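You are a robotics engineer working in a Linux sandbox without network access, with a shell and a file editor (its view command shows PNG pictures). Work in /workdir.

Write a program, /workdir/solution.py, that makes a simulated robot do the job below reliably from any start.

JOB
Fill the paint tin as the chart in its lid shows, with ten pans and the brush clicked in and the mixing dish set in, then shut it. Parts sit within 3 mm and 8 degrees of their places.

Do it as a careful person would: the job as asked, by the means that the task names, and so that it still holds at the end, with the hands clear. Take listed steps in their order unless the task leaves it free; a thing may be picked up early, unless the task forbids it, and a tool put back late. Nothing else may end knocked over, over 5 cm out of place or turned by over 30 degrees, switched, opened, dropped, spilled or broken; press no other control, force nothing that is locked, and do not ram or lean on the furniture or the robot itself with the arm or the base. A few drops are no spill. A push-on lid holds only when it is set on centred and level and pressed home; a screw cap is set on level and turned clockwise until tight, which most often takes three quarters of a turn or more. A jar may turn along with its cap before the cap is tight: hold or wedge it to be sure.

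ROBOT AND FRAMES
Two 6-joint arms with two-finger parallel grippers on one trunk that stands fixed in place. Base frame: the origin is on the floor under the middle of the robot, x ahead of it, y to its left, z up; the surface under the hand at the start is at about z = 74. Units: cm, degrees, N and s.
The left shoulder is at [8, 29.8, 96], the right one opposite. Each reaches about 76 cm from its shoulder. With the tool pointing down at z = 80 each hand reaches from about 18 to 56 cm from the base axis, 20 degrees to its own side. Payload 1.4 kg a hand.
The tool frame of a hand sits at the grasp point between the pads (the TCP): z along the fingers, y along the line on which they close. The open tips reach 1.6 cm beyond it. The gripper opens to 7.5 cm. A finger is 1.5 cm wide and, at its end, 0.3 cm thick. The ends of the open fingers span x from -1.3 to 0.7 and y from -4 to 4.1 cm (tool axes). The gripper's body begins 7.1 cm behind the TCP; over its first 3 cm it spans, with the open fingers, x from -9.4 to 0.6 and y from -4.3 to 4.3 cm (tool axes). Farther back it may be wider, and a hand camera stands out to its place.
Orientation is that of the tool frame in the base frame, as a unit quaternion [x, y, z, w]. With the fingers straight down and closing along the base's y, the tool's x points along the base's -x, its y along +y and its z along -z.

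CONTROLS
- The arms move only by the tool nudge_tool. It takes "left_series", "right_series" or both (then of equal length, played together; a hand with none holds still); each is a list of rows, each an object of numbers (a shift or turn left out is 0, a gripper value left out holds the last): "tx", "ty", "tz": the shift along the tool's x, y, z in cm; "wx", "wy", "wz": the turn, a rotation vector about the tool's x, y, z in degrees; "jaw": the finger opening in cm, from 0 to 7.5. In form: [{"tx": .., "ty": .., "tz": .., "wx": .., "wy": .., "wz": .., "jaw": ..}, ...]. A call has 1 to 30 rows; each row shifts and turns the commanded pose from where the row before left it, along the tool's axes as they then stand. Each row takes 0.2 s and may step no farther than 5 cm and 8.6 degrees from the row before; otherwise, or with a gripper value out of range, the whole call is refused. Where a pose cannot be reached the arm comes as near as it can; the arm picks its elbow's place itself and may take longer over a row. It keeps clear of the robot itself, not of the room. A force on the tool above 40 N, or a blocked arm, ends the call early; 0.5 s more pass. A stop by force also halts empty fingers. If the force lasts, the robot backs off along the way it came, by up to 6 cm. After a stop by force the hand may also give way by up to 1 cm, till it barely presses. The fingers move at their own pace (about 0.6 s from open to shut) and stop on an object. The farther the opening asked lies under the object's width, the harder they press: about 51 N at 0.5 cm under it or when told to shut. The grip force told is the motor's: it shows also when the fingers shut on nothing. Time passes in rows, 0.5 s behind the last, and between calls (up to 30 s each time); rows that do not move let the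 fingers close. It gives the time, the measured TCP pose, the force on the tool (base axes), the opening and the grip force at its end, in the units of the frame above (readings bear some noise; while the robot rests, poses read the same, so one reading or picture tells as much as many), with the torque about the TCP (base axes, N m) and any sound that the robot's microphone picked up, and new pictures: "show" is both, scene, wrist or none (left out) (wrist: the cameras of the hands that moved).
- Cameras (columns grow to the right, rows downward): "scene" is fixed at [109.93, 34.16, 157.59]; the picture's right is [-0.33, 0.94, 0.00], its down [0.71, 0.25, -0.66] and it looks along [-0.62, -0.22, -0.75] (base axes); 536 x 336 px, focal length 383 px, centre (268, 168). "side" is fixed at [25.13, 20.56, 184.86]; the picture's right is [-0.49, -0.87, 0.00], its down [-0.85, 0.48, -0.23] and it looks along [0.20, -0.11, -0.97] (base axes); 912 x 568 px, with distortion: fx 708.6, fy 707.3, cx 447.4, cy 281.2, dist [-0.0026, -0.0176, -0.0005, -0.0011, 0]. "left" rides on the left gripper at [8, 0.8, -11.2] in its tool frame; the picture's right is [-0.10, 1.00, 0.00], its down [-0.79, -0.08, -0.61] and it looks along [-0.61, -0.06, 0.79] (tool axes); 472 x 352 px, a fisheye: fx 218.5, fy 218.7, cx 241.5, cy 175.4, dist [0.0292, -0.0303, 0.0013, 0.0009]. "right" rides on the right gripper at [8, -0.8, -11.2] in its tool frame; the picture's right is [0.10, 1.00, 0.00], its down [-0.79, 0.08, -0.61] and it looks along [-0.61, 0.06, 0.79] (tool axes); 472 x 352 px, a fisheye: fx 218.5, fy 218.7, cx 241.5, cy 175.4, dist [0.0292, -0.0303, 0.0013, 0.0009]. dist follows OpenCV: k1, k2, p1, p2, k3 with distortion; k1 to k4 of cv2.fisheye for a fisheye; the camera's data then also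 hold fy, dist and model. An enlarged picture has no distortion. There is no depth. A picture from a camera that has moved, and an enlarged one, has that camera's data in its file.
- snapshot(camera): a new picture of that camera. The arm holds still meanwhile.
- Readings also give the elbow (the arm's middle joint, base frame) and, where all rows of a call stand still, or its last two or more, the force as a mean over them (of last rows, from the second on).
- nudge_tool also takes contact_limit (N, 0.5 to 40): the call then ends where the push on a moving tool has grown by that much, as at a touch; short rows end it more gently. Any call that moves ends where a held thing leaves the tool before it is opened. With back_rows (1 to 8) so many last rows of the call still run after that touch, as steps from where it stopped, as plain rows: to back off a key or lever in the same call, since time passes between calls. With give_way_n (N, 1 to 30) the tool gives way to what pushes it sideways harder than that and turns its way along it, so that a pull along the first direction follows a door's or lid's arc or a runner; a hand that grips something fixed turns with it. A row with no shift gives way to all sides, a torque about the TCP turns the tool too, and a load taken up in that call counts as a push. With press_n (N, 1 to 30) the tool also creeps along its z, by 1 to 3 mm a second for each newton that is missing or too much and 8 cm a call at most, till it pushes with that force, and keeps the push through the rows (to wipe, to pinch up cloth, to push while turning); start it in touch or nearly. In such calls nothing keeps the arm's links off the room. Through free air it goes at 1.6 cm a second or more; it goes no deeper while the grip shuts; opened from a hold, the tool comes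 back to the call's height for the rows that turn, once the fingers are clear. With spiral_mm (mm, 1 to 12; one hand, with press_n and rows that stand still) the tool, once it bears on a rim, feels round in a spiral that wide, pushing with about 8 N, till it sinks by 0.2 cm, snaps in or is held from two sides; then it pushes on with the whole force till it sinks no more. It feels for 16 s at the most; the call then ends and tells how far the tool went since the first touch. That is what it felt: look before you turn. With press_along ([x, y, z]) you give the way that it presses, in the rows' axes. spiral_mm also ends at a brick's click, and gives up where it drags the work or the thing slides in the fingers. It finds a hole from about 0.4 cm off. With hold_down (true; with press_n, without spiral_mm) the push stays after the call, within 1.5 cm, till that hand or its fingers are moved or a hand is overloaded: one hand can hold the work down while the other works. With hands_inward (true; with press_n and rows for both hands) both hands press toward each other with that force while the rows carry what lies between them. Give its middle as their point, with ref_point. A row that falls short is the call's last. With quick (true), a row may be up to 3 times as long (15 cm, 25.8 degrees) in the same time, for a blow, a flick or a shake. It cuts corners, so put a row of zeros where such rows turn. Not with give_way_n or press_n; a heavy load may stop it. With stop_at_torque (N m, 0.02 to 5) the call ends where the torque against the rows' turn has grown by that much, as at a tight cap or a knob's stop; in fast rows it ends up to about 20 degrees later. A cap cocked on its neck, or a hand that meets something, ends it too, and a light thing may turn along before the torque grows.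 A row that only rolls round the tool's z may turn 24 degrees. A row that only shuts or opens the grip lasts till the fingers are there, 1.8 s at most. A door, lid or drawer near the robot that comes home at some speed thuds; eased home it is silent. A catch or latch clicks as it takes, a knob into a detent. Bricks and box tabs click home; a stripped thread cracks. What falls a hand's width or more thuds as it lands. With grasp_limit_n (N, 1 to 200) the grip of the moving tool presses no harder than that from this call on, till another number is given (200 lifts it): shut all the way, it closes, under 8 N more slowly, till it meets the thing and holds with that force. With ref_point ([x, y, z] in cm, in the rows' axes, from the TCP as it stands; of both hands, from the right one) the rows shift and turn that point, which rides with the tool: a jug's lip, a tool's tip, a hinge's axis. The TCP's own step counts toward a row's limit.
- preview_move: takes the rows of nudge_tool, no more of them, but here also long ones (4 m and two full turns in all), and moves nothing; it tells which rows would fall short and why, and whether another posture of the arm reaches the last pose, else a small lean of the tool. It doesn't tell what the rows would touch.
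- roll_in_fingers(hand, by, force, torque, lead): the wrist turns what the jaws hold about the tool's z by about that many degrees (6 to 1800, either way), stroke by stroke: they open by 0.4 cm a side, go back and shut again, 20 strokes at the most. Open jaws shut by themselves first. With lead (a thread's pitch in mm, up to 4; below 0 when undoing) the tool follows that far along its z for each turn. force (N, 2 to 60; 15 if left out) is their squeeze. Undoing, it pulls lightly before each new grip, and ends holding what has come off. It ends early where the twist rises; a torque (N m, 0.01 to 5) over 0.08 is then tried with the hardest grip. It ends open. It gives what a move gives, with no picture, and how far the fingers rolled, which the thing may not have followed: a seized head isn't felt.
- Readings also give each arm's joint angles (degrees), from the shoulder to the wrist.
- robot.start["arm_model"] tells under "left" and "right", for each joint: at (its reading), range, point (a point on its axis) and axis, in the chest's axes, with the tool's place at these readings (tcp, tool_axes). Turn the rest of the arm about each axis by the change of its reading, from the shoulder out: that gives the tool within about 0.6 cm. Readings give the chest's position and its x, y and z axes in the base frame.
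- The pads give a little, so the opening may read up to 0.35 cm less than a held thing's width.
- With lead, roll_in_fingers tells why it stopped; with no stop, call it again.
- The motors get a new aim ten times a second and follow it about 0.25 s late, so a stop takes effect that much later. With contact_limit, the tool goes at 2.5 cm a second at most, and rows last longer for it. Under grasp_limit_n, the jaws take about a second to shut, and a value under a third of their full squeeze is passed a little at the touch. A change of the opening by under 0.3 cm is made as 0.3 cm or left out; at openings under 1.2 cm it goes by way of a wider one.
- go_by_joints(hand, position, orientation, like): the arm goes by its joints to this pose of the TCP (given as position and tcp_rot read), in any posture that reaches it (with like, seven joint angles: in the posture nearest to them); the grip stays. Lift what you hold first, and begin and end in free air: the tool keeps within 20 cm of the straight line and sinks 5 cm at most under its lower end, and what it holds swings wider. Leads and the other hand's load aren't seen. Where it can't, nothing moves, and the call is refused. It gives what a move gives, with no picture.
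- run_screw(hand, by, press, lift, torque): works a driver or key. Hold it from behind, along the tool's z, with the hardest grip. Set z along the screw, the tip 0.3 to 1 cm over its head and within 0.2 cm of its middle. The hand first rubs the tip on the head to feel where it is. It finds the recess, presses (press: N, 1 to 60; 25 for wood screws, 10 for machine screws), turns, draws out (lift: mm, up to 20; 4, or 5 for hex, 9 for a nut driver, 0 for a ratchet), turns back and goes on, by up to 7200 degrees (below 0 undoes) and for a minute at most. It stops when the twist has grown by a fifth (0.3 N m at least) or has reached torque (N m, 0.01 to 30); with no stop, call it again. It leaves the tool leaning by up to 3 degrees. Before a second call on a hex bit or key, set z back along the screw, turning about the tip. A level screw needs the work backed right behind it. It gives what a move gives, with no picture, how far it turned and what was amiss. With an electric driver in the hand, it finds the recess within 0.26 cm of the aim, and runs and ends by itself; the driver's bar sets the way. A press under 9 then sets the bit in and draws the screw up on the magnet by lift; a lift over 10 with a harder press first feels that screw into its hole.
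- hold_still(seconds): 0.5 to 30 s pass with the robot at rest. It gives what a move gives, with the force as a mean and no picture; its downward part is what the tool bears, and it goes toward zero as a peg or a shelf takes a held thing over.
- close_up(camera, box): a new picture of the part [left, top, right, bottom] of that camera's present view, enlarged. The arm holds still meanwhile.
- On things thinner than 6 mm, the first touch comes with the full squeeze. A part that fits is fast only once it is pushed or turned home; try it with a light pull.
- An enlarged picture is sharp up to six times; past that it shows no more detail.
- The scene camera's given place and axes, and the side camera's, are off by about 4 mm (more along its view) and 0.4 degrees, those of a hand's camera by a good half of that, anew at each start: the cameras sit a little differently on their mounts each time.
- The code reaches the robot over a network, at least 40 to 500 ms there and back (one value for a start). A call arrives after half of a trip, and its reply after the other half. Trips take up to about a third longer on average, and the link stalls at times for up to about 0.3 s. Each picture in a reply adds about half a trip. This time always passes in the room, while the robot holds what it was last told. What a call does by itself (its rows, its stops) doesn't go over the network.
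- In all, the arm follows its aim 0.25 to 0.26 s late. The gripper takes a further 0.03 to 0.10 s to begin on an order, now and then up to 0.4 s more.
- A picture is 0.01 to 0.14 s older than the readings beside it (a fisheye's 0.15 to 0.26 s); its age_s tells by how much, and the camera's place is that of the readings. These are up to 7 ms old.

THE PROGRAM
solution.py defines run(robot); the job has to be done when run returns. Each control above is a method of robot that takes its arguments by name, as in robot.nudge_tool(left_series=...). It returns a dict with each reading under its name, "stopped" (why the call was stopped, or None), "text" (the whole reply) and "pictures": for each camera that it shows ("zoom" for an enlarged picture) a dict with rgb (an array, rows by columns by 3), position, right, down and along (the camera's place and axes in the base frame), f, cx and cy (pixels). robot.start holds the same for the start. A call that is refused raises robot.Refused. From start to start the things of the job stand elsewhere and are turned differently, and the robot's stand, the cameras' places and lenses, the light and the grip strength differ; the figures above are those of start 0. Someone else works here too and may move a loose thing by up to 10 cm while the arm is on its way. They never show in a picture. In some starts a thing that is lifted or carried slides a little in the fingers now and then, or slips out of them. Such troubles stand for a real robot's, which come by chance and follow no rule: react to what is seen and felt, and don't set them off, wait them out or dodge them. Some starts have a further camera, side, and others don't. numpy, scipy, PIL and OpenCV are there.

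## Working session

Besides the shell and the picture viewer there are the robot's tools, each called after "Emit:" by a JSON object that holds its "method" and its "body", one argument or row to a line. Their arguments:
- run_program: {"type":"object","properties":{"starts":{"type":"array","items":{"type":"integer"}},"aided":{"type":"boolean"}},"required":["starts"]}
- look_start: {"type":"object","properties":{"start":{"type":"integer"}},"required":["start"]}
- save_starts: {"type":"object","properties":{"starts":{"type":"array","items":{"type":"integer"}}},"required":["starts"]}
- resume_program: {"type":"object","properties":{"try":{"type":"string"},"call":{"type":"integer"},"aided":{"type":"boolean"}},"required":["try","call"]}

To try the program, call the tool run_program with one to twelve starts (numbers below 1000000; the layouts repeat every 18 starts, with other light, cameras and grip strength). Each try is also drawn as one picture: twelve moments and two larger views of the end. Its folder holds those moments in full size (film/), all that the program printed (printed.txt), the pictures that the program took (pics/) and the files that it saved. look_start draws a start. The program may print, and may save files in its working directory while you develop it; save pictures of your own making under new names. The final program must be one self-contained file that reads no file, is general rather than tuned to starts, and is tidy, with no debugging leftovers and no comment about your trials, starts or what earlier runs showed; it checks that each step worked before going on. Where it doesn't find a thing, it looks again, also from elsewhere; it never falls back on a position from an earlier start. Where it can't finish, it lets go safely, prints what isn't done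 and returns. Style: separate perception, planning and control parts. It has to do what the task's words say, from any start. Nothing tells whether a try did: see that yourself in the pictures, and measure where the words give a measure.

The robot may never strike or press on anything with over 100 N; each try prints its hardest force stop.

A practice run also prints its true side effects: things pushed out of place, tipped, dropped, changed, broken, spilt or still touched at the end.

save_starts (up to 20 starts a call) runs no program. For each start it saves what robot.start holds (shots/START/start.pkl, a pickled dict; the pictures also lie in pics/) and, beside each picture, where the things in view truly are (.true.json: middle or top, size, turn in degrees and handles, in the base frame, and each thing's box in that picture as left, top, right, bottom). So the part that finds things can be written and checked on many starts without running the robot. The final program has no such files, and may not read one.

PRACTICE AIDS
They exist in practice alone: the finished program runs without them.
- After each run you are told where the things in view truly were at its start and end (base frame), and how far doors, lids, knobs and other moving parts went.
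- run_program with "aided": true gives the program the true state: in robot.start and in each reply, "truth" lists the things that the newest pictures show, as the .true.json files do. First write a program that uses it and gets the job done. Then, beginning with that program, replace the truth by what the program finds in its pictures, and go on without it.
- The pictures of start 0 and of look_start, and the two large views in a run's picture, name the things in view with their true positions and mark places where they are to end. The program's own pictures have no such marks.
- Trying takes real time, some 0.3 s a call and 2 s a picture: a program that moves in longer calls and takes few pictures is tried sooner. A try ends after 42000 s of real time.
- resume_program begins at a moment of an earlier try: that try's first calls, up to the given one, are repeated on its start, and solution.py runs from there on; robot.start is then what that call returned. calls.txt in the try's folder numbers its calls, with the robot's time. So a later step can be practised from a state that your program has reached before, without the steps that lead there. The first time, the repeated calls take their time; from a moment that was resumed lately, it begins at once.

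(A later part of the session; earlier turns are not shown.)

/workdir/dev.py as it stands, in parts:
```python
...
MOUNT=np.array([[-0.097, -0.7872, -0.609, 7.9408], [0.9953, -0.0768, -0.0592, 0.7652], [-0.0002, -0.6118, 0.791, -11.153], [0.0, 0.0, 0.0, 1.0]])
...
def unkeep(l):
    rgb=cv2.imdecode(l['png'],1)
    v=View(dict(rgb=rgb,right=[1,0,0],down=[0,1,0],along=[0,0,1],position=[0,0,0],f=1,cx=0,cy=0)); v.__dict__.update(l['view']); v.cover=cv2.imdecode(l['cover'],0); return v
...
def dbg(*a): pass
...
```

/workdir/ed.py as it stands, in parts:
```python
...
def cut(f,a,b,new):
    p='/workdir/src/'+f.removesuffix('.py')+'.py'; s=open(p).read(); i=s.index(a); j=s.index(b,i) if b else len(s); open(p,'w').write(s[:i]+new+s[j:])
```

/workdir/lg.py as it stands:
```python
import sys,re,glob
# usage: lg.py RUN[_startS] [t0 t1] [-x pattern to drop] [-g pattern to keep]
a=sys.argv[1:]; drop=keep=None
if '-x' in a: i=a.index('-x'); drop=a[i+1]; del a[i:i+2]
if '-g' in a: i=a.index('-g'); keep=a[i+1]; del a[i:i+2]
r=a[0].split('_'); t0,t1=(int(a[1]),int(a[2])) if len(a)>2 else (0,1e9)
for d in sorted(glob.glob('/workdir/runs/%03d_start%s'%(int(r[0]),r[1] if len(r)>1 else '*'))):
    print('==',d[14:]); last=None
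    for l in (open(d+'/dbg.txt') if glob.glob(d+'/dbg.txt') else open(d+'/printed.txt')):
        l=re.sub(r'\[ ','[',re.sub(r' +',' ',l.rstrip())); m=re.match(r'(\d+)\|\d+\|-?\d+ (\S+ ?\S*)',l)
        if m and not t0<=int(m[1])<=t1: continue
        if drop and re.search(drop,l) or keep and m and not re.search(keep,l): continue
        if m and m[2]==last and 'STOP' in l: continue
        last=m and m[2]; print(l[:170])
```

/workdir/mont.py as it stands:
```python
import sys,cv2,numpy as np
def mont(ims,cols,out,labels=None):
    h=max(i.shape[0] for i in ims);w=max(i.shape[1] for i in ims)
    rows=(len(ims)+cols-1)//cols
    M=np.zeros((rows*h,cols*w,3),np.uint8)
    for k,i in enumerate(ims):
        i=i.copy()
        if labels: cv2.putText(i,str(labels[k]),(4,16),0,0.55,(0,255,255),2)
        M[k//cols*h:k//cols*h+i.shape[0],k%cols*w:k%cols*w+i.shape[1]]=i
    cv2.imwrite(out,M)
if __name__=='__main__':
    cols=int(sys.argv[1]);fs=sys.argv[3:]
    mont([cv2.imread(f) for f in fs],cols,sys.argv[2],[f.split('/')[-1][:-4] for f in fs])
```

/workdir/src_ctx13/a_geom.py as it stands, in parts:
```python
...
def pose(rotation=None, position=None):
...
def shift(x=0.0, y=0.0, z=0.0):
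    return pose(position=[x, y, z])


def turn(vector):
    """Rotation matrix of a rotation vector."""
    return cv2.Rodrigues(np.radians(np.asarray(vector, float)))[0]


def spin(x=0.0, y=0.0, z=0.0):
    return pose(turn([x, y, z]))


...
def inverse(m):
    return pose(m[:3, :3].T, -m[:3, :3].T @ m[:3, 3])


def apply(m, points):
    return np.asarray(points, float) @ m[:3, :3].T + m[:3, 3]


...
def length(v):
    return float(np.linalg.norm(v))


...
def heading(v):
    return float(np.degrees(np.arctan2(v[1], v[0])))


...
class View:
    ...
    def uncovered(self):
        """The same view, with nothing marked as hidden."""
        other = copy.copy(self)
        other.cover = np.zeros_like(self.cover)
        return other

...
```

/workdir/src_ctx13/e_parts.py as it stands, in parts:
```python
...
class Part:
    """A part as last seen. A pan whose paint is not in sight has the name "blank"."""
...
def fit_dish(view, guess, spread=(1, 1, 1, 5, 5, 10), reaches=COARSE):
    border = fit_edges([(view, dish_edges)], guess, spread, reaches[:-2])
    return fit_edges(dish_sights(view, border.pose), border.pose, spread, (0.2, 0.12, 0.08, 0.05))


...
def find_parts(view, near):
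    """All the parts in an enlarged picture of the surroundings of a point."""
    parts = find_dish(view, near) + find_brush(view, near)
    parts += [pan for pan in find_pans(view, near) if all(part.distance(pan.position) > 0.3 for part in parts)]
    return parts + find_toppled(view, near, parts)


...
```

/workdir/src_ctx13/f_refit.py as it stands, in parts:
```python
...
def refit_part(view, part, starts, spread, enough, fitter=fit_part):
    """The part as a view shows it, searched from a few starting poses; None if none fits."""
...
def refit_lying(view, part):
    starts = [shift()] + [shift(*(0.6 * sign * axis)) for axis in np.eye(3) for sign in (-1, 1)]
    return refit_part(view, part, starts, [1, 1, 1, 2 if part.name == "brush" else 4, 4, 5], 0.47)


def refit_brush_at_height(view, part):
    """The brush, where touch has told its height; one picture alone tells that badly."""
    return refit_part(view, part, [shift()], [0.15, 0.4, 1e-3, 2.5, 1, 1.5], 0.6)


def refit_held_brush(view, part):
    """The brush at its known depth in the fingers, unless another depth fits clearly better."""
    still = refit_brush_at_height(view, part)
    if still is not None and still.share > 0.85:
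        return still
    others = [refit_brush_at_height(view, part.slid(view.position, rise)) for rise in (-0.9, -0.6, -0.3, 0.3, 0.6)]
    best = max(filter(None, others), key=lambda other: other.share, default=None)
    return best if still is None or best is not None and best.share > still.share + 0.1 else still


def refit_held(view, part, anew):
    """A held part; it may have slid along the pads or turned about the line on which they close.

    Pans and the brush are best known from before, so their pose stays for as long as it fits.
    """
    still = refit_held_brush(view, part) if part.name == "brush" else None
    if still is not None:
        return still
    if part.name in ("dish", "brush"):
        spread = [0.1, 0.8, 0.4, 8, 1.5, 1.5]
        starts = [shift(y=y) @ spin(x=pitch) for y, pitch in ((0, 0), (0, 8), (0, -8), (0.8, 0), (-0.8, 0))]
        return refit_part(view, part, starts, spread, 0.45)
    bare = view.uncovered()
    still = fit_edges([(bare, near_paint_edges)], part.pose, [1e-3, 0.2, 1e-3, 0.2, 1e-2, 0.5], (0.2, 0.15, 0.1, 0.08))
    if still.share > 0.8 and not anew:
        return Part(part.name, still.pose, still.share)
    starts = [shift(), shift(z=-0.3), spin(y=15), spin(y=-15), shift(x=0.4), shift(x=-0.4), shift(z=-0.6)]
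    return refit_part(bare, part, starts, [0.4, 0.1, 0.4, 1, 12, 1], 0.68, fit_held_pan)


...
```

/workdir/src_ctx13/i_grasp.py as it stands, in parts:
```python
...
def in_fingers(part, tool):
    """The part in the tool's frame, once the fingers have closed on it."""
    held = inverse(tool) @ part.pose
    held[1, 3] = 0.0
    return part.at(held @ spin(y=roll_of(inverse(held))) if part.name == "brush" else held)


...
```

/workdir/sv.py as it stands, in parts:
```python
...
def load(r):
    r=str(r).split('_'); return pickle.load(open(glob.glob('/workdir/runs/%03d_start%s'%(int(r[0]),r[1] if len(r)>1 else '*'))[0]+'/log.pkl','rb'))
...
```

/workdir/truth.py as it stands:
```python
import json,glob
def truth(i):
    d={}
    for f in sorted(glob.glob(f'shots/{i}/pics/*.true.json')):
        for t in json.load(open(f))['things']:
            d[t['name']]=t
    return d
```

```bash
cd /workdir && cat > t79.py <<'E'
import glob,re,numpy as np
for f in sorted(glob.glob('runs/0[45]*/dbg.txt')):
    on=False; out=[]
    for l in open(f):
        t=l.split(' ',1)[1]
        if t.startswith('PART'): on=t.startswith('PART dish')
        if not on: continue
        if t.startswith('gripped'): out.append('|G'); tot=np.zeros(6)
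        if t.startswith('held'):
            v=re.findall(r'-?\d+\.\d*',t)
            if not v: out.append('None'); continue
            v=np.array(v,float); tot+=v[1:]; out.append('%.2f'%v[0])
        if t.startswith('sunk'): out.append('[drift %s sunk %s]'%(np.round(tot[:4],2),' '.join(t.split()[1:3])))
        if t.startswith('DONE'): on=False
    if out: print(f[5:-8],' '.join(out)[:260])
E
python3 t79.py; grep -n "def fit_dish" -B22 -A22 src/e_parts.py; grep -n "class Part" -A45 src/e_parts.py
```

```text
040_start10 |G 0.52 0.73 0.66 [drift [ 0.01 -0.01  0.02  0.03] sunk 0.07 0.06]
040_start11 |G 0.72 0.74 [drift [ 0.   -0.02 -0.03  0.01] sunk 0.02 0.05]
040_start6 |G |G 0.55 0.56 [drift [0.01 0.02 0.01 0.15] sunk 0.09 0.32]
040_start7 |G 0.51 0.58 0.58 [drift [0.01 0.   0.02 0.05] sunk 0.11 0.06]
040_start9 |G 0.65 0.68 [drift [-0.01 -0.01  0.03 -0.11] sunk 0.07 0.03]
045_start12 |G 0.61 0.60 [drift [ 0.01 -0.01  0.    0.15] sunk 0.07 0.12]
045_start7 |G 0.60 0.55 0.61 [drift [ 0.01  0.07  0.07 -0.17] sunk 0.13 0.16]
049_start12 |G 0.62 0.64 [drift [ 0.   -0.01  0.    0.08] sunk 0.07 0.17]
049_start13 |G |G 0.61 0.71 [drift [0.01 0.01 0.03 0.1 ] sunk 0.03 0.06]
050_start14 |G |G 0.63 0.61 [drift [0.01 0.02 0.01 0.33] sunk 0.04 0.14]
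050_start16 |G 0.50 None |G None |G 0.55 0.55 [drift [ 0.   -0.02  0.04  0.08] sunk 0.07 0.26]
050_start26 |G |G 0.60 0.64 [drift [0.   0.04 0.03 0.26] sunk 0.04 0.04]
050_start35 |G 0.57 0.59 [drift [ 0.    0.    0.03 -0.12] sunk 0.05 0.07]
051_start36 |G |G 0.55 0.57 0.61 0.56 0.65 0.65 [drift [-0.01 -0.03 -0.03 -0.13] sunk 0.06 0.02]
051_start37 |G 0.64 0.66 0.67 0.68 [drift [0.   0.06 0.13 0.14] sunk 0.06 0.03]
051_start38 |G 0.71 0.73 0.61 0.63 0.61 [drift [0.   0.22 0.29 0.98] sunk 0.02 0.58]
051_start39 |G 0.54 0.69 [drift [-0.01 -0.03  0.01  0.21] sunk 0.28 0.71] 0.60 [drift [-0.01 -0.02  0.05  1.8 ] sunk 0.07 0.25]
051_start40 |G |G None |G 0.45 0.59 0.47 [drift [0.   0.02 0.02 0.38] sunk 0.04 0.06]
051_start41 |G 0.56 0.62 [drift [ 0.01 -0.05 -0.01 -0.14] sunk 0.21 0.28] 0.52 0.53 [drift [ 0.01 -0.06 -0.01 -0.15] sunk 0.04 0.11]
051_start42 |G 0.58 0.57 0.59 [drift [ 0.    0.02  0.   -0.09] sunk 0.04 0.14]
051_start44 |G |G 0.72 0.71 [drift [ 0.    0.05  0.05 -0.02] sunk 0.01 0.05]
051_start45 |G 0.61 0.57 0.57 [drift [ 0.   -0.04  0.04  0.07] sunk 0.06 0.09]
051_start46 |G 0.55 [drift [0.01 0.01 0.02 0.07] sunk 0.06 0.08]
051_start47 |G 0.72 0.70 [drift [ 0.    0.01 -0.02  0.1 ] sunk 0.04 0.25]
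051_start49 |G |G 0.49 0.64 [drift [ 0.   -0.01  0.01  0.15] sunk 0.02 0.07]
198-    return found
199-
200-
201-def white_patches(view, near):
202-    white = cv2.GaussianBlur(view.rgb.min(axis=2), (0, 0), 1.5).astype(np.float32)
203-    ground, top = np.median(white[view.cover == 0]), np.percentile(white, 99.8)
204-    masks = [cv2.morphologyEx((white > ground + level * (top - ground)).astype(np.uint8), cv2.MORPH_OPEN,
205-                              np.ones((5, 5))) for level in (0.3, 0.6)]
206-    return [patch for mask in masks for patch in patches(view, mask, near[2] + 0.3, 1.2)]
207-
208-
209-COARSE = (0.7, 0.5, 0.35, 0.2, 0.1, 0.06, 0.04)
210-
211-
212-def dish_sights(view, dish):
213-    """The view for the dish's border, and with its light tones spread out for the wells that show."""
214-    top = np.percentile(view.sample(view.whiteness, view.project(apply(dish, face_points(1.3, 4.0, 0.55)))), 85)
215-    light = view.in_channel((view.whiteness / max(top, 0.05) - 0.55) / 0.5)
216-    shown = view.burnt(view.project(apply(dish, WELL_EDGES.points))) < 0.7
217-    return [(view, dish_edges), (light, lambda eye, _: WELL_EDGES.only(shown))]
218-
219-
220:def fit_dish(view, guess, spread=(1, 1, 1, 5, 5, 10), reaches=COARSE):
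221-    border = fit_edges([(view, dish_edges)], guess, spread, reaches[:-2])
222-    return fit_edges(dish_sights(view, border.pose), border.pose, spread, (0.2, 0.12, 0.08, 0.05))
223-
224-
225-def find_dish(view, near):
226-    """The dish, as a list of one or none."""
227-    fits = [fit_dish(view, pose(turn([0, 0, yaw]), middle - 0.3 * UP))
228-            for middle, yaw, short, long in white_patches(view, near) if 7.0 < long < 11.0 and 2.0 < short < 5.5]
229-    return best_apart([Part("dish", fit.pose, fit.share) for fit in fits
230-                       if fit.share > 0.6 and fit.count > 62 and at_height(view, fit.pose, near[2])])[:1]
231-
232-
233-LIES = [spin(x=180), spin(y=90), spin(y=-90), spin(x=90), spin(x=-90)]
234-
235-
236-def find_toppled(view, near, known):
237-    """Pans that lie on a side or face down, among the white patches of a picture."""
238-    parts = []
239-    for middle, yaw, _, long in white_patches(view, near):
240-        if long > 5.0 or any(part.distance(middle) < 0.7 for part in known):
241-            continue
242-        for lie, angle in itertools.product(LIES, (0, 90)):
14:class Part:
15-    """A part as last seen. A pan whose paint is not in sight has the name "blank"."""
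16-
17-    def __init__(self, name, part_pose, share=1.0, half=None):
18-        self.name, self.pose, self.share = name, part_pose, share
19-        self.half = {"dish": DISH_HALF, "brush": BRUSH_HALF}.get(name, PAN_HALF) if half is None else half
20-
21-    @property
22-    def position(self):
23-        return self.pose[:3, 3]
24-
25-    @property
26-    def corners(self):
27-        return apply(self.pose, box_corners(self.half))
28-
29-    @property
30-    def upright(self):
31-        return self.pose[2, 2] > 0.62
32-
33-    def at(self, part_pose):
34-        return Part(self.name, part_pose, self.share, self.half)
35-
36-    def slid(self, eye, rise):
37-        """The part, moved along the line of sight from an eye until it is higher by so much."""
38-        ray = self.position - eye
39-        return self.at(pose(position=ray * rise / ray[2]) @ self.pose)
40-
41-    def apart(self, place):
42-        """The level distance of the part's middle from a place."""
43-        return length((self.position - place)[:2])
44-
45-    def distance(self, points):
46-        """How far points are from the part's box."""
47-        outside = np.abs(apply(inverse(self.pose), points)) - self.half
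48-        return np.linalg.norm(np.maximum(outside, 0.0), axis=-1)
49-
50-
51-def colour_costs(colour, white):
52-    """How badly each paint explains a colour beside a white, allowing for shade, glare and overexposure."""
53-    excess = np.interp(white.min(), (238.0, 252.0), (0.0, 1.0))
54-    costs = []
55-    for paint in PAINTS.values():
56-        options = np.sqrt((1.0 - GLARES) * np.square(paint) + GLARES)[:, None] * np.exp(GAINS)[:, None]
57-        misses = np.linalg.norm(np.minimum(options, 255.0 / white) - colour / white, axis=-1)
58-        shades = np.where(GAINS < 0.0, GAINS / 0.2, np.maximum(GAINS - 0.25 * excess, 0.0) / 0.1)
59-        costs.append(np.min((misses / 0.06) ** 2 + shades ** 2 + 2.5 * np.log1p(GLARES / 0.08)))
```

```bash
cd /workdir && cat dev.py | head -60; grep -n "def in_fingers" -A14 src/*.py; cat ed.py
```

```text
import sys,pickle,json,glob
for f in sorted(glob.glob('/workdir/src/[a-w]_*.py')): exec(compile(open(f).read(),f,'exec'))
from mont import mont
from truth import truth
np.set_printoptions(precision=3,suppress=True,linewidth=200)
def loadpic(f):
    d=json.load(open(f[:-4]+'.json')); d['rgb']=cv2.imread(f)[:,:,::-1].copy(); return d
def save(name,rgb): cv2.imwrite('/workdir/v/'+name+'.png',np.ascontiguousarray(rgb[:,:,::-1]))
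def meas(r,h): return pose(Rotation.from_quat(r[h+'_tcp_rot']).as_matrix(),r[h+'_position'])
def draw(v,edges,S=2,im=None,col=(255,0,0),rad=16):
    if im is None: im=cv2.resize(v.rgb,None,fx=S,fy=S,interpolation=cv2.INTER_CUBIC)
    px=v.project(edges.points); ok=v.shows(px)&~v.covered(px)&(edges.rows[:,9]>0)
    for p in (px[ok]+.5)*S-.5: cv2.circle(im,tuple((p*16).astype(int)),rad,col,-1,cv2.LINE_AA,4)
    return im
def drawfit(v,model,f,**k): return draw(v,model(apply(inverse(f.pose),v.position),f.extra).placed(f.pose),**k)
def plot(series,w=500,h=300,title=''):
    im=np.full((h,w,3),255,np.uint8)
    X=np.concatenate([s[0] for s in series]);Y=np.concatenate([s[1] for s in series])
    x0,x1,y0,y1=X.min(),X.max()+1e-9,Y.min(),Y.max()+1e-9
    f=lambda x,y:np.column_stack([50+(np.asarray(x)-x0)/(x1-x0)*(w-60),h-25-(np.asarray(y)-y0)/(y1-y0)*(h-45)]).astype(int)
    for t in np.linspace(0,1,5):
        p=f([x0+t*(x1-x0)],[y0+t*(y1-y0)])[0]
        cv2.line(im,(p[0],20),(p[0],h-25),(220,220,220));cv2.line(im,(50,p[1]),(w-10,p[1]),(220,220,220))
        cv2.putText(im,f'{x0+t*(x1-x0):.2f}',(p[0]-20,h-8),0,.4,(0,0,0));cv2.putText(im,f'{y0+t*(y1-y0):.2f}',(2,p[1]+4),0,.4,(0,0,0))
    for s,c in zip(series,[(200,0,0),(0,0,200),(0,150,0),(0,150,200),(150,0,150),(100,100,0)]*3):
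        P=f(s[0],s[1]); cv2.polylines(im,[P],False,c,1,cv2.LINE_AA)
        for p in P: cv2.circle(im,tuple(p),2,c,-1)
    cv2.putText(im,title,(55,14),0,.5,(0,0,0))
    return im
MOUNT=np.array([[-0.097, -0.7872, -0.609, 7.9408], [0.9953, -0.0768, -0.0592, 0.7652], [-0.0002, -0.6118, 0.791, -11.153], [0.0, 0.0, 0.0, 1.0]])
_u,_,_vt=np.linalg.svd(MOUNT[:3,:3]);MOUNT[:3,:3]=_u@_vt
def tint(v,im):
    m=cv2.resize(v.cover,im.shape[1::-1],interpolation=cv2.INTER_NEAREST)>0
    im=im.copy(); im[m]=(im[m]*.6+np.array([0,100,0])).astype(np.uint8); return im
def unkeep(l):
    rgb=cv2.imdecode(l['png'],1)
    v=View(dict(rgb=rgb,right=[1,0,0],down=[0,1,0],along=[0,0,1],position=[0,0,0],f=1,cx=0,cy=0)); v.__dict__.update(l['view']); v.cover=cv2.imdecode(l['cover'],0); return v
def runlog(n): return pickle.load(open(glob.glob(f'/workdir/runs/{n:03d}_*')[0]+'/log.pkl','rb'))
def survey_logs():
    for d in sorted(glob.glob('/workdir/runs/01[12]_*')):
        L=pickle.load(open(d+'/log.pkl','rb')); yield int(d.split('start')[1]),L[:-1],L[-1]['truth']
def dbg(*a): pass
SHORT=lambda n:{'mixing':'dish','pocket':'brush'}.get(n.split()[0],n.split()[0])
CHART='yellow orange red pink purple blue teal green brown black'.split()
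def true_scene(T):
    sc=Scene(); t=T['paint tin']; sc.tin=pose(turn([0,0,t['yaw']]),np.array(t['centre'])-[0,0,.6]); sc.chart=CHART
    sc.loose=[Part(SHORT(k),pose(turn([0,0,t['yaw']-90*('pocket' in k)]),t['centre'])) for k,t in T.items() if 'pan' in k or 'dish' in k or 'pocket' in k]
    sc.set_fence(); return sc
src/i_grasp.py:104:def in_fingers(part, tool):
src/i_grasp.py-105-    """The part in the tool's frame, once the fingers have closed on it."""
src/i_grasp.py-106-    held = inverse(tool) @ part.pose
src/i_grasp.py-107-    held[1, 3] = 0.0
src/i_grasp.py-108-    return part.at(held @ spin(y=roll_of(inverse(held))) if part.name == "brush" else held)
src/i_grasp.py-109-
src/i_grasp.py-110-
src/i_grasp.py-111-def seat_choices(name, seat, tool):
src/i_grasp.py-112-    """The poses in the tin that count as seated for a part held by this tool (in its frame)."""
src/i_grasp.py-113-    if name == "brush":
src/i_grasp.py-114-        return [(seat @ spin(y=lean - roll_of(tool)), (lean / 7) ** 2) for lean in (0, -7, 7, -14, 14)]
src/i_grasp.py-115-    return [(seat, 0.0), (seat @ spin(z=180), 0.0)]
src/i_grasp.py-116-
src/i_grasp.py-117-
src/i_grasp.py-118-def plan_seat(kin, scene, name, tool):
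def sub(f,a,b,n=1):
    p='/workdir/src/'+f.removesuffix('.py')+'.py'; s=open(p).read(); assert s.count(a)>=1,(f,a); open(p,'w').write(s.replace(a,b) if n==0 else s.replace(a,b,n))
def cut(f,a,b,new):
    p='/workdir/src/'+f.removesuffix('.py')+'.py'; s=open(p).read(); i=s.index(a); j=s.index(b,i) if b else len(s); open(p,'w').write(s[:i]+new+s[j:])
```

```bash
cd /workdir && cat > e1.py <<'E'
from ed import *
cut('f_refit','def refit_held_brush','    bare = view.uncovered()','''def refit_held_brush(view, part):
    """The brush at its known depth in the fingers, unless another depth fits clearly better."""
    still = refit_brush_at_height(view, part)
    if still is not None and still.share > 0.85:
        return still
    others = [refit_brush_at_height(view, part.slid(view.position, rise)) for rise in (-0.9, -0.6, -0.3, 0.3, 0.6)]
    best = max(filter(None, others), key=lambda other: other.share, default=None)
    return best if still is None or best is not None and best.share > still.share + 0.1 else still


def refit_slid(view, part):
    """The dish or the brush, wherever it has slid to between the pads."""
    starts = [shift(y=y) @ spin(x=pitch) for y, pitch in ((0, 0), (0, 8), (0, -8), (0.8, 0), (-0.8, 0))]
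    return refit_part(view, part, starts, [0.1, 0.8, 0.4, 8, 1.5, 1.5], 0.45)


def refit_held(view, part, anew):
    """A held part; it may have slid along the pads or turned about the line on which they close.

    It is best known from before, so its pose stays for as long as it fits.
    """
    if part.name == "brush":
        return refit_held_brush(view, part) or refit_slid(view, part)
    if part.name == "dish":
        still, slid = refit_part(view, part, [shift()], [0.05, 0.1, 1e-3, 0.5, 0.3, 1], 0.36), refit_slid(view, part)
        return slid if still is None or slid is not None and slid.share > still.share + 0.12 else still
''')
E
python3 e1.py; cat > t80.py <<'E'
from dev import *
import re
for d in sorted(glob.glob('runs/05[01]*'))+sorted(glob.glob('runs/049*')):
    if d.endswith('42'): continue
    L=None; on=False; out=[]; held=None
    for l in open(d+'/dbg.txt'):
        h,t=l.split(' ',1); i=int(h.split('|')[2]) if '|' in h else 0
        if t.startswith('PART'): on=t.startswith('PART dish')
        if not on: continue
        if t.startswith('take'): take=i
        if t.startswith('gripped'): held=None; out.append('|')
        if t.startswith('held'):
            L=L or pickle.load(open(d+'/log.pkl','rb'))
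            if held is None:
                v=unkeep(L[take]); tool=v.pose@inverse(MOUNT)
                ps=[p for p in find_parts(v,apply(tool,[0,0,1.0])) if p.name=='dish']
                if not ps: out.append('no take'); continue
                p=refit_lying(v,ps[0]); held=in_fingers(p,tool)
                v=unkeep(L[i]); tool=v.pose@inverse(MOUNT)
                q=refit_part(v,held.at(tool@held.pose),[shift()],[0.3,0.02,1e-3,.2,.2,1.5],0.2)
                if q: held=held.at(inverse(tool)@q.pose)
            v=unkeep(L[i]); tool=v.pose@inverse(MOUNT); p=held.at(tool@held.pose)
            a=refit_part(v,p,[shift()],[0.05,0.1,1e-3,.5,.3,1],0.1); b=refit_slid(v,p); c=refit_held(v,p,False)
            out.append('%.2f/%s%s'%(a.share if a else 0,'%.2f'%b.share if b else '-', '' if c is None or length(c.position-p.position)<.04 else '*%s'%np.round(c.position-p.position,2)))
            if c: held=c.at(inverse(tool)@c.pose)
        if t.startswith('DONE'): on=False
    print(d[5:],' '.join(out),flush=True)
E
python3 t80.py
```

```text
050_start14 | | 0.62/0.68 0.60/0.60
050_start16 | 0.48/0.51 0.45/0.48 | no take | 0.55/0.54 0.54/0.52
050_start26 | | 0.58/0.58 0.63/0.65
050_start35 | no take no take
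051_start36 | | 0.54/0.55 0.55/0.56 0.55/0.64 0.56/0.55 0.57/0.65 0.64/0.65
051_start37 | 0.54/0.65*[ 0.1  -0.09  0.01] 0.53/0.66*[-0.08  0.06  0.13] 0.65/0.67 0.64/0.66
051_start38 | no take no take no take no take no take
051_start39 | no take no take no take
051_start40 | | 0.44/- | 0.41/0.47 0.55/0.60 0.49/0.48
051_start41 | no take no take no take no take
051_start44 | | no take no take
051_start45 | 0.60/0.60 0.57/0.59 0.53/0.60
051_start46 | no take
051_start47 | no take no take
051_start49 | | 0.47/0.49 0.53/0.63
049_start12 | no take no take
049_start13 | | no take no take
```

```bash
cd /workdir && cat > t80.py <<'E'
from dev import *
import re
for d in sorted(glob.glob('runs/05[01]*'))+sorted(glob.glob('runs/049*')):
    if d.endswith('42'): continue
    L=None; on=False; out=[]; held=None
    for l in open(d+'/dbg.txt'):
        h,t=l.split(' ',1); i=int(h.split('|')[2]) if '|' in h else 0
        if t.startswith('PART'): on=t.startswith('PART dish')
        if not on: continue
        if t.startswith('take'): take=i
        if t.startswith('gripped'): held=None; out.append('|')
        if t.startswith('held'):
            L=L or pickle.load(open(d+'/log.pkl','rb'))
            first=held is None
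            if held is None:
                v=unkeep(L[take]); tool=v.pose@inverse(MOUNT); yaw=heading(tool[:3,1])
                fs=[fit_dish(v,pose(turn([0,0,yaw]),apply(tool,[0,0,1.3])+[0,0,z])@shift(y=y)) for y in (-1,0,1) for z in (0,.4)]
                f=max(fs,key=lambda f:f.share); p=refit_lying(v,Part('dish',f.pose)); 
                if p is None: out.append('no take'); continue
                held=in_fingers(p,tool)
                v=unkeep(L[i]); tool=v.pose@inverse(MOUNT)
                q=refit_part(v,held.at(tool@held.pose),[shift()],[0.3,0.02,1e-3,.2,.2,1.5],0.2)
                if q: held=held.at(inverse(tool)@q.pose)
            v=unkeep(L[i]); tool=v.pose@inverse(MOUNT); p=held.at(tool@held.pose)
            S=lambda p:refit_part(v,p,[shift()],[0.05,0.1,1e-3,.5,.3,1],0.05)
            a=S(p); b=refit_slid(v,p)
            out.append('%.2f/%s'%(a.share if a else 0,'%.2f'%b.share if b else '-'))
            if first:
                r=[]
                for m in (shift(z=.35),shift(y=.35),spin(x=5),spin(x=-5)):
                    q=S(p.at(p.pose@m)); r.append('%.2f(%.2f)'%(q.share,apply(inverse(p.pose),q.position)[1]) if q else '-')
                out.append('{'+' '.join(r)+'}')
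            if a: held=a.at(inverse(tool)@a.pose)
        if t.startswith('DONE'): on=False
    print(d[5:],' '.join(out),flush=True)
E
python3 t80.py
```

```text
050_start14 | | 0.62/0.68 {0.44(0.27) 0.33(0.37) 0.26(0.14) 0.38(0.24)} 0.60/0.60
050_start16 | 0.48/0.51 {0.21(-0.08) 0.45(0.02) 0.25(-0.18) 0.21(0.06)} 0.45/0.48 | 0.43/0.45 {0.24(0.21) 0.36(0.52) 0.28(0.22) 0.28(-0.15)} | 0.55/0.54 {0.32(0.20) 0.35(0.53) 0.22(0.17) 0.32(-0.16)} 0.54/0.52
050_start26 | | 0.58/0.58 {0.37(0.27) 0.35(0.41) 0.24(0.17) 0.40(0.27)} 0.63/0.65
050_start35 | 0.53/0.57 {0.24(-0.07) 0.32(0.15) 0.24(-0.17) 0.22(0.06)} 0.55/0.58
051_start36 | | 0.54/0.55 {0.50(0.26) 0.36(0.38) 0.41(0.16) 0.39(0.25)} 0.55/0.56 0.55/0.64 0.56/0.55 0.57/0.65 0.64/0.65
051_start37 | 0.54/0.65 {0.58(0.13) 0.31(0.29) 0.33(0.01) 0.38(0.12)} 0.53/0.66 0.54/0.68 0.53/0.68
051_start38 | 0.70/0.73 {0.21(-0.08) 0.30(0.34) 0.33(0.15) 0.30(-0.12)} 0.74/0.74 0.70/0.62 0.70/0.67 0.71/0.71
051_start39 | 0.53/0.55 {0.38(-0.00) 0.26(0.23) 0.49(0.06) 0.39(-0.02)} 0.66/0.69 0.58/0.60
051_start40 | | 0.44/- {0.30(0.16) 0.36(0.37) 0.23(0.12) 0.33(-0.14)} | 0.41/0.47 {0.38(0.15) 0.36(0.38) 0.23(0.11) 0.30(-0.14)} 0.55/0.60 0.49/0.48
051_start41 | 0.53/0.56 {0.22(0.04) 0.60(-0.00) 0.34(0.19) 0.22(-0.12)} 0.54/0.59 0.52/0.53 0.54/0.58
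051_start44 | | 0.73/0.72 {0.46(0.28) 0.36(0.42) 0.35(0.14) 0.43(0.26)} 0.71/0.73
051_start45 | 0.60/0.60 {0.36(0.19) 0.39(0.36) 0.30(0.15) 0.41(0.22)} 0.57/0.59 0.53/0.60
051_start46 | 0.54/0.52 {0.46(0.26) 0.36(0.37) 0.22(0.14) 0.37(-0.12)}
051_start47 | 0.70/0.70 {- 0.72(0.01) 0.21(-0.08) 0.28(-0.11)} 0.68/0.70
051_start49 | | 0.47/0.49 {0.36(0.15) 0.42(0.36) 0.32(0.15) 0.46(0.23)} 0.53/0.63
049_start12 | 0.59/0.59 {0.26(0.13) 0.39(0.35) 0.29(0.15) 0.41(0.23)} 0.64/0.64
049_start13 | | 0.59/0.60 {0.34(0.17) 0.39(0.39) 0.30(0.17) 0.45(0.24)} 0.59/0.69
```

```bash
cd /workdir && grep -h "STOP" runs/0[345]*/dbg.txt | sed -E 's/^[0-9|-]+ //; s/\[.*//; s/row [0-9]+/row N/g; s/(left|right) hand/H/g' | cut -c1-150 | sort | uniq -c | sort -rn | head -30; grep -h "heard" runs/0[345]*/dbg.txt | sed -E 's/^[0-9|-]+ //' | sort | uniq -c | sort -rn; grep -H "thud" runs/0[345]*/dbg.txt | cut -c1-80
```

```text
     60 STOP nudge_tool None (H out of reach, approached as far as the arm can: row N (row N: the arm would meet the robot's body; s) 
     29 STOP nudge_tool stopped in row N (H): the force on the tool passed its limit a () 
     26 STOP nudge_tool stopped in row N (H): the arm was blocked (hand on something o () 
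     26 STOP nudge_tool None (H out of reach, approached as far as the arm can: row N (row N: joint 4 at its end (1 is at the should) 
     17 STOP nudge_tool None (H out of reach, approached as far as the arm can: row N (row N: joint 4, 6 at its end (1 is at the s) 
     12 STOP nudge_tool None (H out of reach, approached as far as the arm can: row N (row N: joint 4 at its end (1 is at the shou) 
      8 STOP nudge_tool stopped in row N (H): the force on the tool passed its limit  () 
      8 STOP nudge_tool None (H out of reach, approached as far as the arm can: row N (row N: the arm would meet the robot's body;) 
      6 STOP nudge_tool stopped in row N (H): the arm was blocked; the commanded pose () 
      5 STOP nudge_tool stopped in row N (H): the held thing left the tool; the comman () 
      5 STOP nudge_tool stopped in row N (H): the arm was blocked (hand on something  () 
      5 STOP nudge_tool None (H out of reach, approached as far as the arm can: row N (row N: the arm can't take that pose from thi) 
      5 STOP nudge_tool None (H out of reach, approached as far as the arm can: row N (row N: joint 1 at its end (1 is at the should) 
      4 STOP nudge_tool stopped in row N (H): the held thing left the tool; the comma () 
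      3 STOP nudge_tool stopped in row N (H): the arm was blocked (forearm on somethin () 
      3 STOP nudge_tool None (H out of reach, approached as far as the arm can: row N (row N: the arm can't take that pose from t) 
      3 STOP go_by_joints stopped (H): the force on the tool passed its limit at 40 N (t () 
      2 STOP nudge_tool None (H out of reach, approached as far as the arm can: row N (row N: the arm can't take that pose from this) 
      2 STOP nudge_tool None (H out of reach, approached as far as the arm can: row N (row N: joint 4 at its end (1 is at the sho) 
      1 STOP nudge_tool stopped in row N (H): the force on the tool passed its limit  (H out of reach, approached as far as the arm can: row N (row N: the arm
      1 STOP nudge_tool stopped in row N (H): the arm was blocked; the commanded pose  () 
      1 STOP nudge_tool None (H out of reach, approached as far as the arm can: row N (row N: the arm would meet the robot's body; ) 
      1 STOP nudge_tool None (H out of reach, approached as far as the arm can: row N (row N: the arm would meet the robot's body) 
      1 STOP nudge_tool None (H out of reach, approached as far as the arm can: row N (row N: the arm is stretched; short by 2.3 ) 
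      1 STOP nudge_tool None (H out of reach, approached as far as the arm can: row N (row N: the arm is stretched; short by 2.1 ) 
      1 STOP nudge_tool None (H out of reach, approached as far as the arm can: row N (row N: the arm is stretched; short by 1.8 cm) 
    297 heard: snap 
     27 heard: click 
      2 heard: pop 
      1 sunk 0.09 0.12 [-1.9  0.7  4.3] (heard: snap)
      1 sunk 0.06 0.12 [-3.   0.9  6.2] (heard: snap)
      1 press 6 [-4.1  1.5  4.6] (heard: snap)
      1 press 21 [-4.5  2.2 22.8] (heard: snap)
      1 press 21 [-3.6  1.9 23.7] (heard: snap)
      1 press 21 [-3.6  1.5 21.7] (heard: snap)
      1 press 21 [-3.3  2.5 22.9] (heard: snap)
      1 press 21 [-3.1  2.8 21.2] (heard: snap)
      1 press 21 [-2.8  1.6 23.1] (heard: snap)
      1 press 21 [-2.8  0.8 23.1] (heard: snap)
      1 press 21 [-2.7 -0.2 22.9] (heard: snap)
      1 press 21 [-2.7  1.7 22.2] (heard: snap)
      1 press 21 [-2.7  1.4 22.3] (heard: snap)
      1 press 21 [-2.6  3.1 22.7] (heard: snap)
      1 press 21 [-2.6  1.7 22.2] (heard: snap)
      1 press 21 [-2.6  0.7 21.9] (heard: snap)
      1 press 21 [-2.5  0.6 22. ] (heard: snap)
      1 press 21 [-2.4 -0.5 21.5] (heard: snap)
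      1 press 21 [-2.4  0.4 21.6] (heard: snap)
      1 press 21 [-2.2  1.5 21.8] (heard: snap)
      1 press 21 [-2.   1.5 21.8] (heard: snap)
      1 press 21 [-1.8 -0.6 22.5] (heard: snap)
      1 press 21 [-1.7  2.3 21.4] (heard: snap)
      1 press 21 [-1.7  1.2 21.8] (heard: snap)
      1 press 21 [-1.4  1.6 21.5] (heard: snap)
      1 press 21 [-1.3 -0.4 19.4] (heard: snap)
      1 press 21 [-1.3  1.  22.8] (heard: snap)
      1 press 21 [-1.1  0.3 22.9] (heard: snap)
      1 press 21 [-0.9 -1.  20.7] (heard: snap)
      1 press 21 [-0.8  0.2 22.6] (heard: snap)
      1 press 21 [-0.5 -0.1 21.2] (heard: snap)
      1 press 21 [-0.4  0.1 22.4] (heard: snap)
      1 press 21 [ 2.1 -0.5 22.8] (heard: snap)
      1 press 21 [ 0.7 -0.3 23.9] (heard: snap)
      1 press 21 [ 0.7  0.8 22.9] (heard: snap)
      1 press 16 [-5.6  1.6 17.1] (heard: snap)
      1 press 16 [-4.7  2.  17. ] (heard: snap)
      1 press 16 [-4.2  2.3 18.2] (heard: snap)
      1 press 16 [-3.1 -1.5 19.6] (heard: snap)
      1 press 16 [-2.3  0.6 17.6] (heard: snap)
      1 press 16 [-2.   1.8 17.7] (heard: snap)
      1 press 16 [-2.   0.9 17.2] (heard: snap)
      1 press 16 [-1.9 -0.3 19.8] (heard: snap)
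      1 press 16 [-1.8  0.9 18.2] (heard: snap)
      1 press 16 [-1.8  0.6 18.2] (heard: snap)
      1 press 16 [-1.7 -1.7 16. ] (heard: snap)
      1 press 16 [-1.4  1.  17.9] (heard: snap)
      1 press 16 [ 3.1 -0.4 18.7] (heard: snap)
      1 press 16 [ 2.1  0.  18.1] (heard: snap)
      1 press 11 [-3.1  1.8 10.8] (heard: click)
      1 press 11 [-1.4 -0.1  9.3] (heard: click)
      1 press 11 [-0.2  0.1 10.4] (heard: click)
      1 press 11 [ 0.2  0.1 12.4] (heard: snap)
```

```bash
cd /workdir && python3 lg.py 51_41 602 845 -x "spot" | cut -c1-165 | head -130
```

```text
== 051_start41
602|434|132 see tin (1.00 336 [0.03 0.02 0.14 -0.04 0.01 -0.13] [0.13])
602|435|133 seated green (1.00 [-0.02 0.03 0.1 0.4 -0.04 0.1 ])
602|435|133 DONE green True True
602|435|133 PART teal 0 teal [61.79 -8.7 75.88]
612|440|134 hover teal ((teal 0.99)) [1.95 -0.22 0.85 -3.27 0.21 1.17]
612|440|134 plan 8.23 32 0 1.90 False
615|442|135 take (0.82 9.88 [-1. 0.13 -0.77 0.32 0.02 -0.12])
620|445|136 take (0.69 0.60 [0.04 0.15 0.06 0.42 0.13 0.21])
622|446|136 gripped 1.80 58.90
630|450|136 STOP nudge_tool None (right hand out of reach, approached as far as the arm can: row 12 (row 12: the arm is stretched; short by 2.1 ) [55. 75. 0. 23. 50.
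630|452|137 clutter 1.96 [37.93 22.62 75.2 ]
633|453|137 STOP nudge_tool stopped in row 8 (right hand): the force on the tool passed its limit (right hand out of reach, approached as far as the arm can: row 7 (
637|457|138 clutter 1.46 [55.41 7.6 75.2 ]
638|458|138 STOP nudge_tool stopped in row 3 (right hand): the force on the tool passed its limit () [36. 76. 0. 29. 54. 88. -2.] (7.10 4.40 -1.70)
645|462|139 clutter 0.08 [50.39 -12.39 75.2 ]
653|467|139 set down [49.75 -12.8 75.74] [1.3 0. 4.2]
658|471|139 PART teal 1 teal [49.75 -12.8 75.74]
663|474|140 hover teal ((teal 1.00)) [0.86 -0.65 0.7 10.82 0.77 -179.42]
663|474|140 plan 2.43 25 0.00 3.00 True
666|476|141 take (0.92 10.80 [-1.03 0.16 -0.95 -0.42 -0.15 0.13])
673|480|142 take (0.85 0.54 [-0.13 -0.15 0.04 0.33 0.15 0.39])
675|481|142 gripped 2.86 58.70
682|486|143 see tin (0.98 256 [-0.36 -2.85 1.31 -2.25 2.38 2.29] [0.16])
689|490|144 clutter 0.42 [35.39 -12.02 75.2 ]
694|493|145 clutter 0.09 [50.39 -9.54 75.2 ]
702|498|145 set down [49.84 -9.66 75.85] [-4.1 -2.6 3.7]
707|502|145 PART teal 2 teal [49.84 -9.66 75.85]
717|507|146 hover teal ((teal 0.93)) [-1.89 0.94 0.12 1.69 3.29 176.91]
717|507|146 plan 2.52 32 0.00 3.00 True
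720|509|147 take (0.88 14.34 [-0.97 0.11 -1.42 -0.26 0.36 0.38])
723|511|148 take (0.80 1.27 [0.17 0.03 0.07 -0.01 0.33 -0.02])
725|512|148 gripped 2.86 58.80
732|517|149 see tin (0.98 222 [0.09 2.99 -0.89 3.24 -1.96 -1.43] [0.09])
735|518|149 line up 0.18
735|519|150 held (0.93 [0. -0.01 0. 0.02 0. 0.12])
735|520|151 see tin (1.00 235 [0.23 0.09 -0.12 0.03 -0.29 -0.19] [0.24])
737|521|151 line up 0.04
737|522|152 held (0.90 [0. -0. 0. 0.02 0. 0.12])
737|523|153 see tin (1.00 232 [0.04 -0.02 0.02 -0.05 -0.02 0.01] [0.22])
739|525|154 see tin (1.00 227 [0.04 -0. -0.05 -0.2 0.02 -0.08] [0.3])
739|525|154 sunk 0.09 0.37 [-3.7 1.9 5.5] False
741|526|154 press 6 [-2.3 0.8 8.2] False
742|527|154 press 11 [-2.9 0.9 13. ] False
744|528|154 press 16 [-3.5 2.2 18.6] False
745|529|154 press 21 [-2.9 1.8 23.7] False
747|530|154 press 26 [-1.7 1.8 26.9] False
753|535|155 see tin (1.00 268 [0.01 0.11 0.13 0.3 -0.13 -0.23] [0.03])
753|536|156 seated teal (0.80 [-0.46 0.02 0.08 0.05 9.93 -0.69])
753|536|156 DONE teal False False
753|536|156 PART teal 3 teal [44.47 13.22 76.43]
757|539|157 hover teal ((teal 0.94) (brown 0.92) (yellow 0.85) (green 0.81) (blank 0.77)) [-0.2 -0.28 -0.35 11.52 -0.32 178.35]
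757|540|158 see tin (0.99 290 [-0.09 -0.33 -0.44 -0.85 0.05 -0.08] [0.11])
757|540|158 plan 2.79 4 0.00 3.00 True
761|542|159 take (0.72 10.68 [-0.17 0.1 -1.27 0.32 -2.89 0.04])
766|545|160 take (0.68 1.94 [-0.1 -0.11 0.24 1.22 3.49 0.39])
771|548|161 take (0.65 1.09 [-0.17 -0.11 0.14 0.45 3.17 0.98])
772|549|161 gripped 2.98 59.20
772|550|162 see tin (1.00 288 [0.09 -0.02 0.05 -0.06 -0.07 0.86] [0.21])
774|552|163 see tin (1.00 277 [-0.09 0.08 0.16 0.04 0.13 0.08] [0.31])
774|552|163 pull 1.09 0.91
780|557|164 see tin (0.98 296 [0.07 -0.17 -0.19 -0.29 -0.05 -0.21] [0.29])
783|558|164 line up 0.09
783|559|165 held None
787|563|166 clutter 0.08 [47.93 25.3 75.2 ]
797|569|166 set down [46.84 25.2 75.06] [-2.1 0.1 5.5]
802|573|166 PART teal 4 teal [46.84 25.2 75.06]
804|576|167 hover teal ((teal 1.00)) [-0.11 0.01 0.32 1.38 -4.62 2.97]
804|576|167 plan 3.73 4 0.00 3.00 True
807|578|168 take (0.97 8.48 [-0.04 -0.02 -1.02 -1.2 0.31 -0.01])
809|580|169 take (0.93 0.36 [0.07 -0.02 0.04 0.03 -0.13 -0.08])
811|581|169 gripped 2.88 58.50
816|586|170 see tin (0.98 293 [-0.02 0.04 0.03 -0.08 0.17 0.07] [0.32])
819|587|170 line up 0.21
819|588|171 held (0.94 [-0.13 -0.01 0.02 0.02 2.38 -0.2 ])
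819|589|172 see tin (0.97 276 [0. 0.04 -0.03 0.35 -0.18 -0.04] [0.31])
822|590|172 line up 0.08
824|591|172 line up 0.12
826|592|172 line up 0.06
826|593|173 held (1.00 [0. -0. 0. -0.01 0. 0.05])
826|594|174 see tin (1.00 279 [0.03 0.02 0.04 0.01 -0.08 0.01] [0.31])
829|596|175 see tin (0.98 280 [0.05 -0.02 -0.06 0.03 0.01 -0.18] [0.1])
829|596|175 sunk 0.11 0.18 [-2.9 1.2 4. ] False
830|597|175 press 6 [-2.8 1. 6.2] False
832|598|175 press 11 [-0.6 0.6 11.5] False
833|599|175 press 16 [-1.6 0.8 15.8] False
834|600|175 heard: snap
834|600|175 press 21 [-1.4 0.4 21.1] True
840|605|176 see tin (0.97 300 [0.04 0.07 0.18 -0.09 -0.05 -0.29] [0.08])
840|606|177 seated teal (0.98 [-0.06 0.05 0.09 0.07 -0.1 0.5 ])
840|606|177 DONE teal True True
840|606|177 PART blue 0 blue [42.3 -11.22 75.51]
844|609|178 hover blue ((blue 1.00)) [0.61 1.09 0.36 -0.89 1.08 -179.54]
844|609|178 plan 0.56 18 0.00 3.00 True
```

```bash
cd /workdir; grep -H "held thing left\|heard: pop" runs/0[345]*/dbg.txt | sed 's/runs.//; s/.dbg.txt:/ /' | cut -c1-60; grep -H "force on the tool" runs/0[45]*/dbg.txt | sed 's/runs.//; s/.dbg.txt:/ /; s/: the force on the tool passed its limit//; s/  */ /g' | cut -c1-190
```

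```text
032_start1 6402|6041|4674 STOP nudge_tool stopped in row 5 (
032_start5 901|644|211 STOP nudge_tool stopped in row 6 (rig
032_start5 946|668|217 STOP nudge_tool stopped in row 6 (rig
038_start8 267|198|77 heard: pop 
039_start8 1348|937|343 STOP nudge_tool stopped in row 10 (l
039_start8 1425|989|366 STOP nudge_tool stopped in row 12 (l
040_start6 859|517|171 STOP nudge_tool stopped in row 5 (lef
049_start13 1611|1146|398 STOP nudge_tool stopped in row 1 (
049_start13 1650|1172|407 STOP nudge_tool stopped in row 1 (
051_start42 3490|2290|977 heard: pop 
051_start49 466|308|97 STOP nudge_tool stopped in row 1 (lef
044_start0 147|98|36 STOP nudge_tool stopped in row 3 (left hand) a () [32. 46. 0. 90. 47. 89. -5.] (1.10 -1.00 5.70)
044_start0 173|116|38 STOP nudge_tool stopped in row 3 (left hand) a () [32. 45. 0. 90. 47. 89. -5.] (1.00 -1.20 5.50)
050_start26 1272|874|330 STOP nudge_tool stopped in row 3 (left hand) a () [ 34. 75. 0. 29. 69. 93. -23.] (6.10 -4.60 0.80)
051_start41 633|453|137 STOP nudge_tool stopped in row 8 (right hand) (right hand out of reach, approached as far as the arm can: row 7 (row 7: the arm is stretched; short by 2.3 cm) [37. 77
051_start41 638|458|138 STOP nudge_tool stopped in row 3 (right hand) () [36. 76. 0. 29. 54. 88. -2.] (7.10 4.40 -1.70)
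051_start42 1342|932|459 STOP nudge_tool stopped in row 8 (left hand) a () [-125. 20. 0. 108. 53. 44. 39.] (0.40 0.10 1.50)
051_start42 1355|941|463 STOP nudge_tool stopped in row 8 (left hand) a () [-116. 33. 0. 90. 89. 90. -11.] (1.00 -2.00 4.70)
051_start42 1358|943|463 STOP nudge_tool stopped in row 3 (left hand) a () [-116. 34. 0. 90. 89. 90. -9.] (0.10 0.80 4.60)
051_start42 3518|2314|993 STOP nudge_tool stopped in row 4 (left hand) a () [-94. 28. 0. 105. 56. 83. -21.] (0.70 -4.20 1.30)
051_start42 3521|2316|993 STOP nudge_tool stopped in row 5 (left hand) a () [-99. 24. 0. 106. 60. 74. -20.] (1.40 0.50 0.20)
051_start42 3524|2318|993 STOP nudge_tool stopped in row 6 (left hand) a () [-105. 21. 0. 107. 64. 68. -20.] (0.30 2.80 2.90)
051_start42 3553|2346|1012 STOP nudge_tool stopped in row 11 (left hand) () [-127. 16. 0. 110. 61. 111. -29.] (0.40 0.60 2.90)
051_start42 3557|2348|1012 STOP nudge_tool stopped in row 5 (left hand) a () [-126. 16. 0. 112. 62. 108. -30.] (-0.40 0.40 1.20)
051_start42 3560|2350|1012 STOP nudge_tool stopped in row 5 (left hand) a () [-125. 16. 0. 112. 64. 106. -31.] (-2.20 3.30 5.70)
051_start42 3575|2360|1017 STOP nudge_tool stopped in row 9 (left hand) a () [-137. 18. 0. 107. 65. 90. -41.] (0.90 -1.30 0.90)
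051_start42 3578|2362|1017 STOP nudge_tool stopped in row 5 (left hand) a () [-137. 18. 0. 108. 65. 90. -41.] (-0.80 0.40 1.50)
051_start42 3581|2364|1017 STOP nudge_tool stopped in row 3 (left hand) a () [-137. 16. 0. 110. 62. 90. -42.] (-2.10 1.90 1.20)
051_start42 3604|2379|1021 STOP nudge_tool stopped in row 8 (left hand) a () [-138. 17. 0. 104. 58. 97. -33.] (0.40 1.00 7.90)
051_start42 3607|2381|1021 STOP nudge_tool stopped in row 3 (left hand) a () [-138. 17. 0. 106. 58. 98. -32.] (-3.50 1.50 0.50)
051_start42 3611|2383|1021 STOP nudge_tool stopped in row 5 (left hand) a () [-137. 18. 0. 106. 57. 101. -39.] (-1.10 -1.90 2.20)
051_start42 3633|2400|1032 STOP nudge_tool stopped in row 17 (left hand) () [-125. 19. 0. 105. 58. 116. -51.] (0.80 2.40 5.70)
051_start42 3636|2402|1032 STOP nudge_tool stopped in row 5 (left hand) a () [-124. 19. 0. 107. 61. 115. -48.] (-0.20 0.90 2.70)
051_start42 3640|2404|1032 STOP nudge_tool stopped in row 5 (left hand) a () [-122. 19. 0. 108. 64. 114. -47.] (0.00 -0.30 2.30)
051_start42 3655|2415|1038 STOP nudge_tool stopped in row 12 (left hand) () [-141. 12. 0. 115. 52. 89. -56.] (0.70 -1.70 1.00)
051_start42 3659|2417|1038 STOP nudge_tool stopped in row 6 (left hand) a () [-141. 11. 0. 116. 51. 88. -61.] (0.00 -1.20 1.70)
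051_start42 3662|2419|1038 STOP nudge_tool stopped in row 3 (left hand) a () [-141. 10. 0. 118. 50. 88. -61.] (-0.10 0.30 1.30)
051_start42 3668|2423|1039 STOP nudge_tool stopped in row 6 (left hand) a () [-136. 20. 0. 106. 65. 103. -57.] (-0.90 2.80 3.10)
051_start42 3671|2425|1039 STOP nudge_tool stopped in row 6 (left hand) a () [-135. 23. 0. 103. 69. 105. -56.] (-2.00 2.10 4.50)
051_start42 3675|2427|1039 STOP nudge_tool stopped in row 6 (left hand) a () [-134. 23. 0. 102. 69. 107. -56.] (-0.70 1.10 3.40)
051_start42 3697|2444|1049 STOP nudge_tool stopped in row 19 (left hand) () [-142. 17. 0. 109. 67. 110. 104.] (0.90 -0.30 1.30)
051_start42 3717|2458|1057 STOP nudge_tool stopped in row 9 (left hand) a () [-133. 44. 0. 69. 90. 106. -29.] (1.40 -1.50 4.80)
051_start42 3719|2460|1057 STOP nudge_tool stopped in row 4 (left hand) a () [-133. 44. 0. 69. 90. 106. -31.] (2.30 -2.20 2.70)
051_start42 3722|2462|1057 STOP nudge_tool stopped in row 4 (left hand) a () [-133. 44. 0. 69. 90. 106. -32.] (1.20 1.20 3.60)
051_start45 1242|906|323 STOP nudge_tool stopped in row 4 (left hand) a () [30. 66. 0. 46. 47. 92. 7.] (0.60 0.10 -0.10)
```

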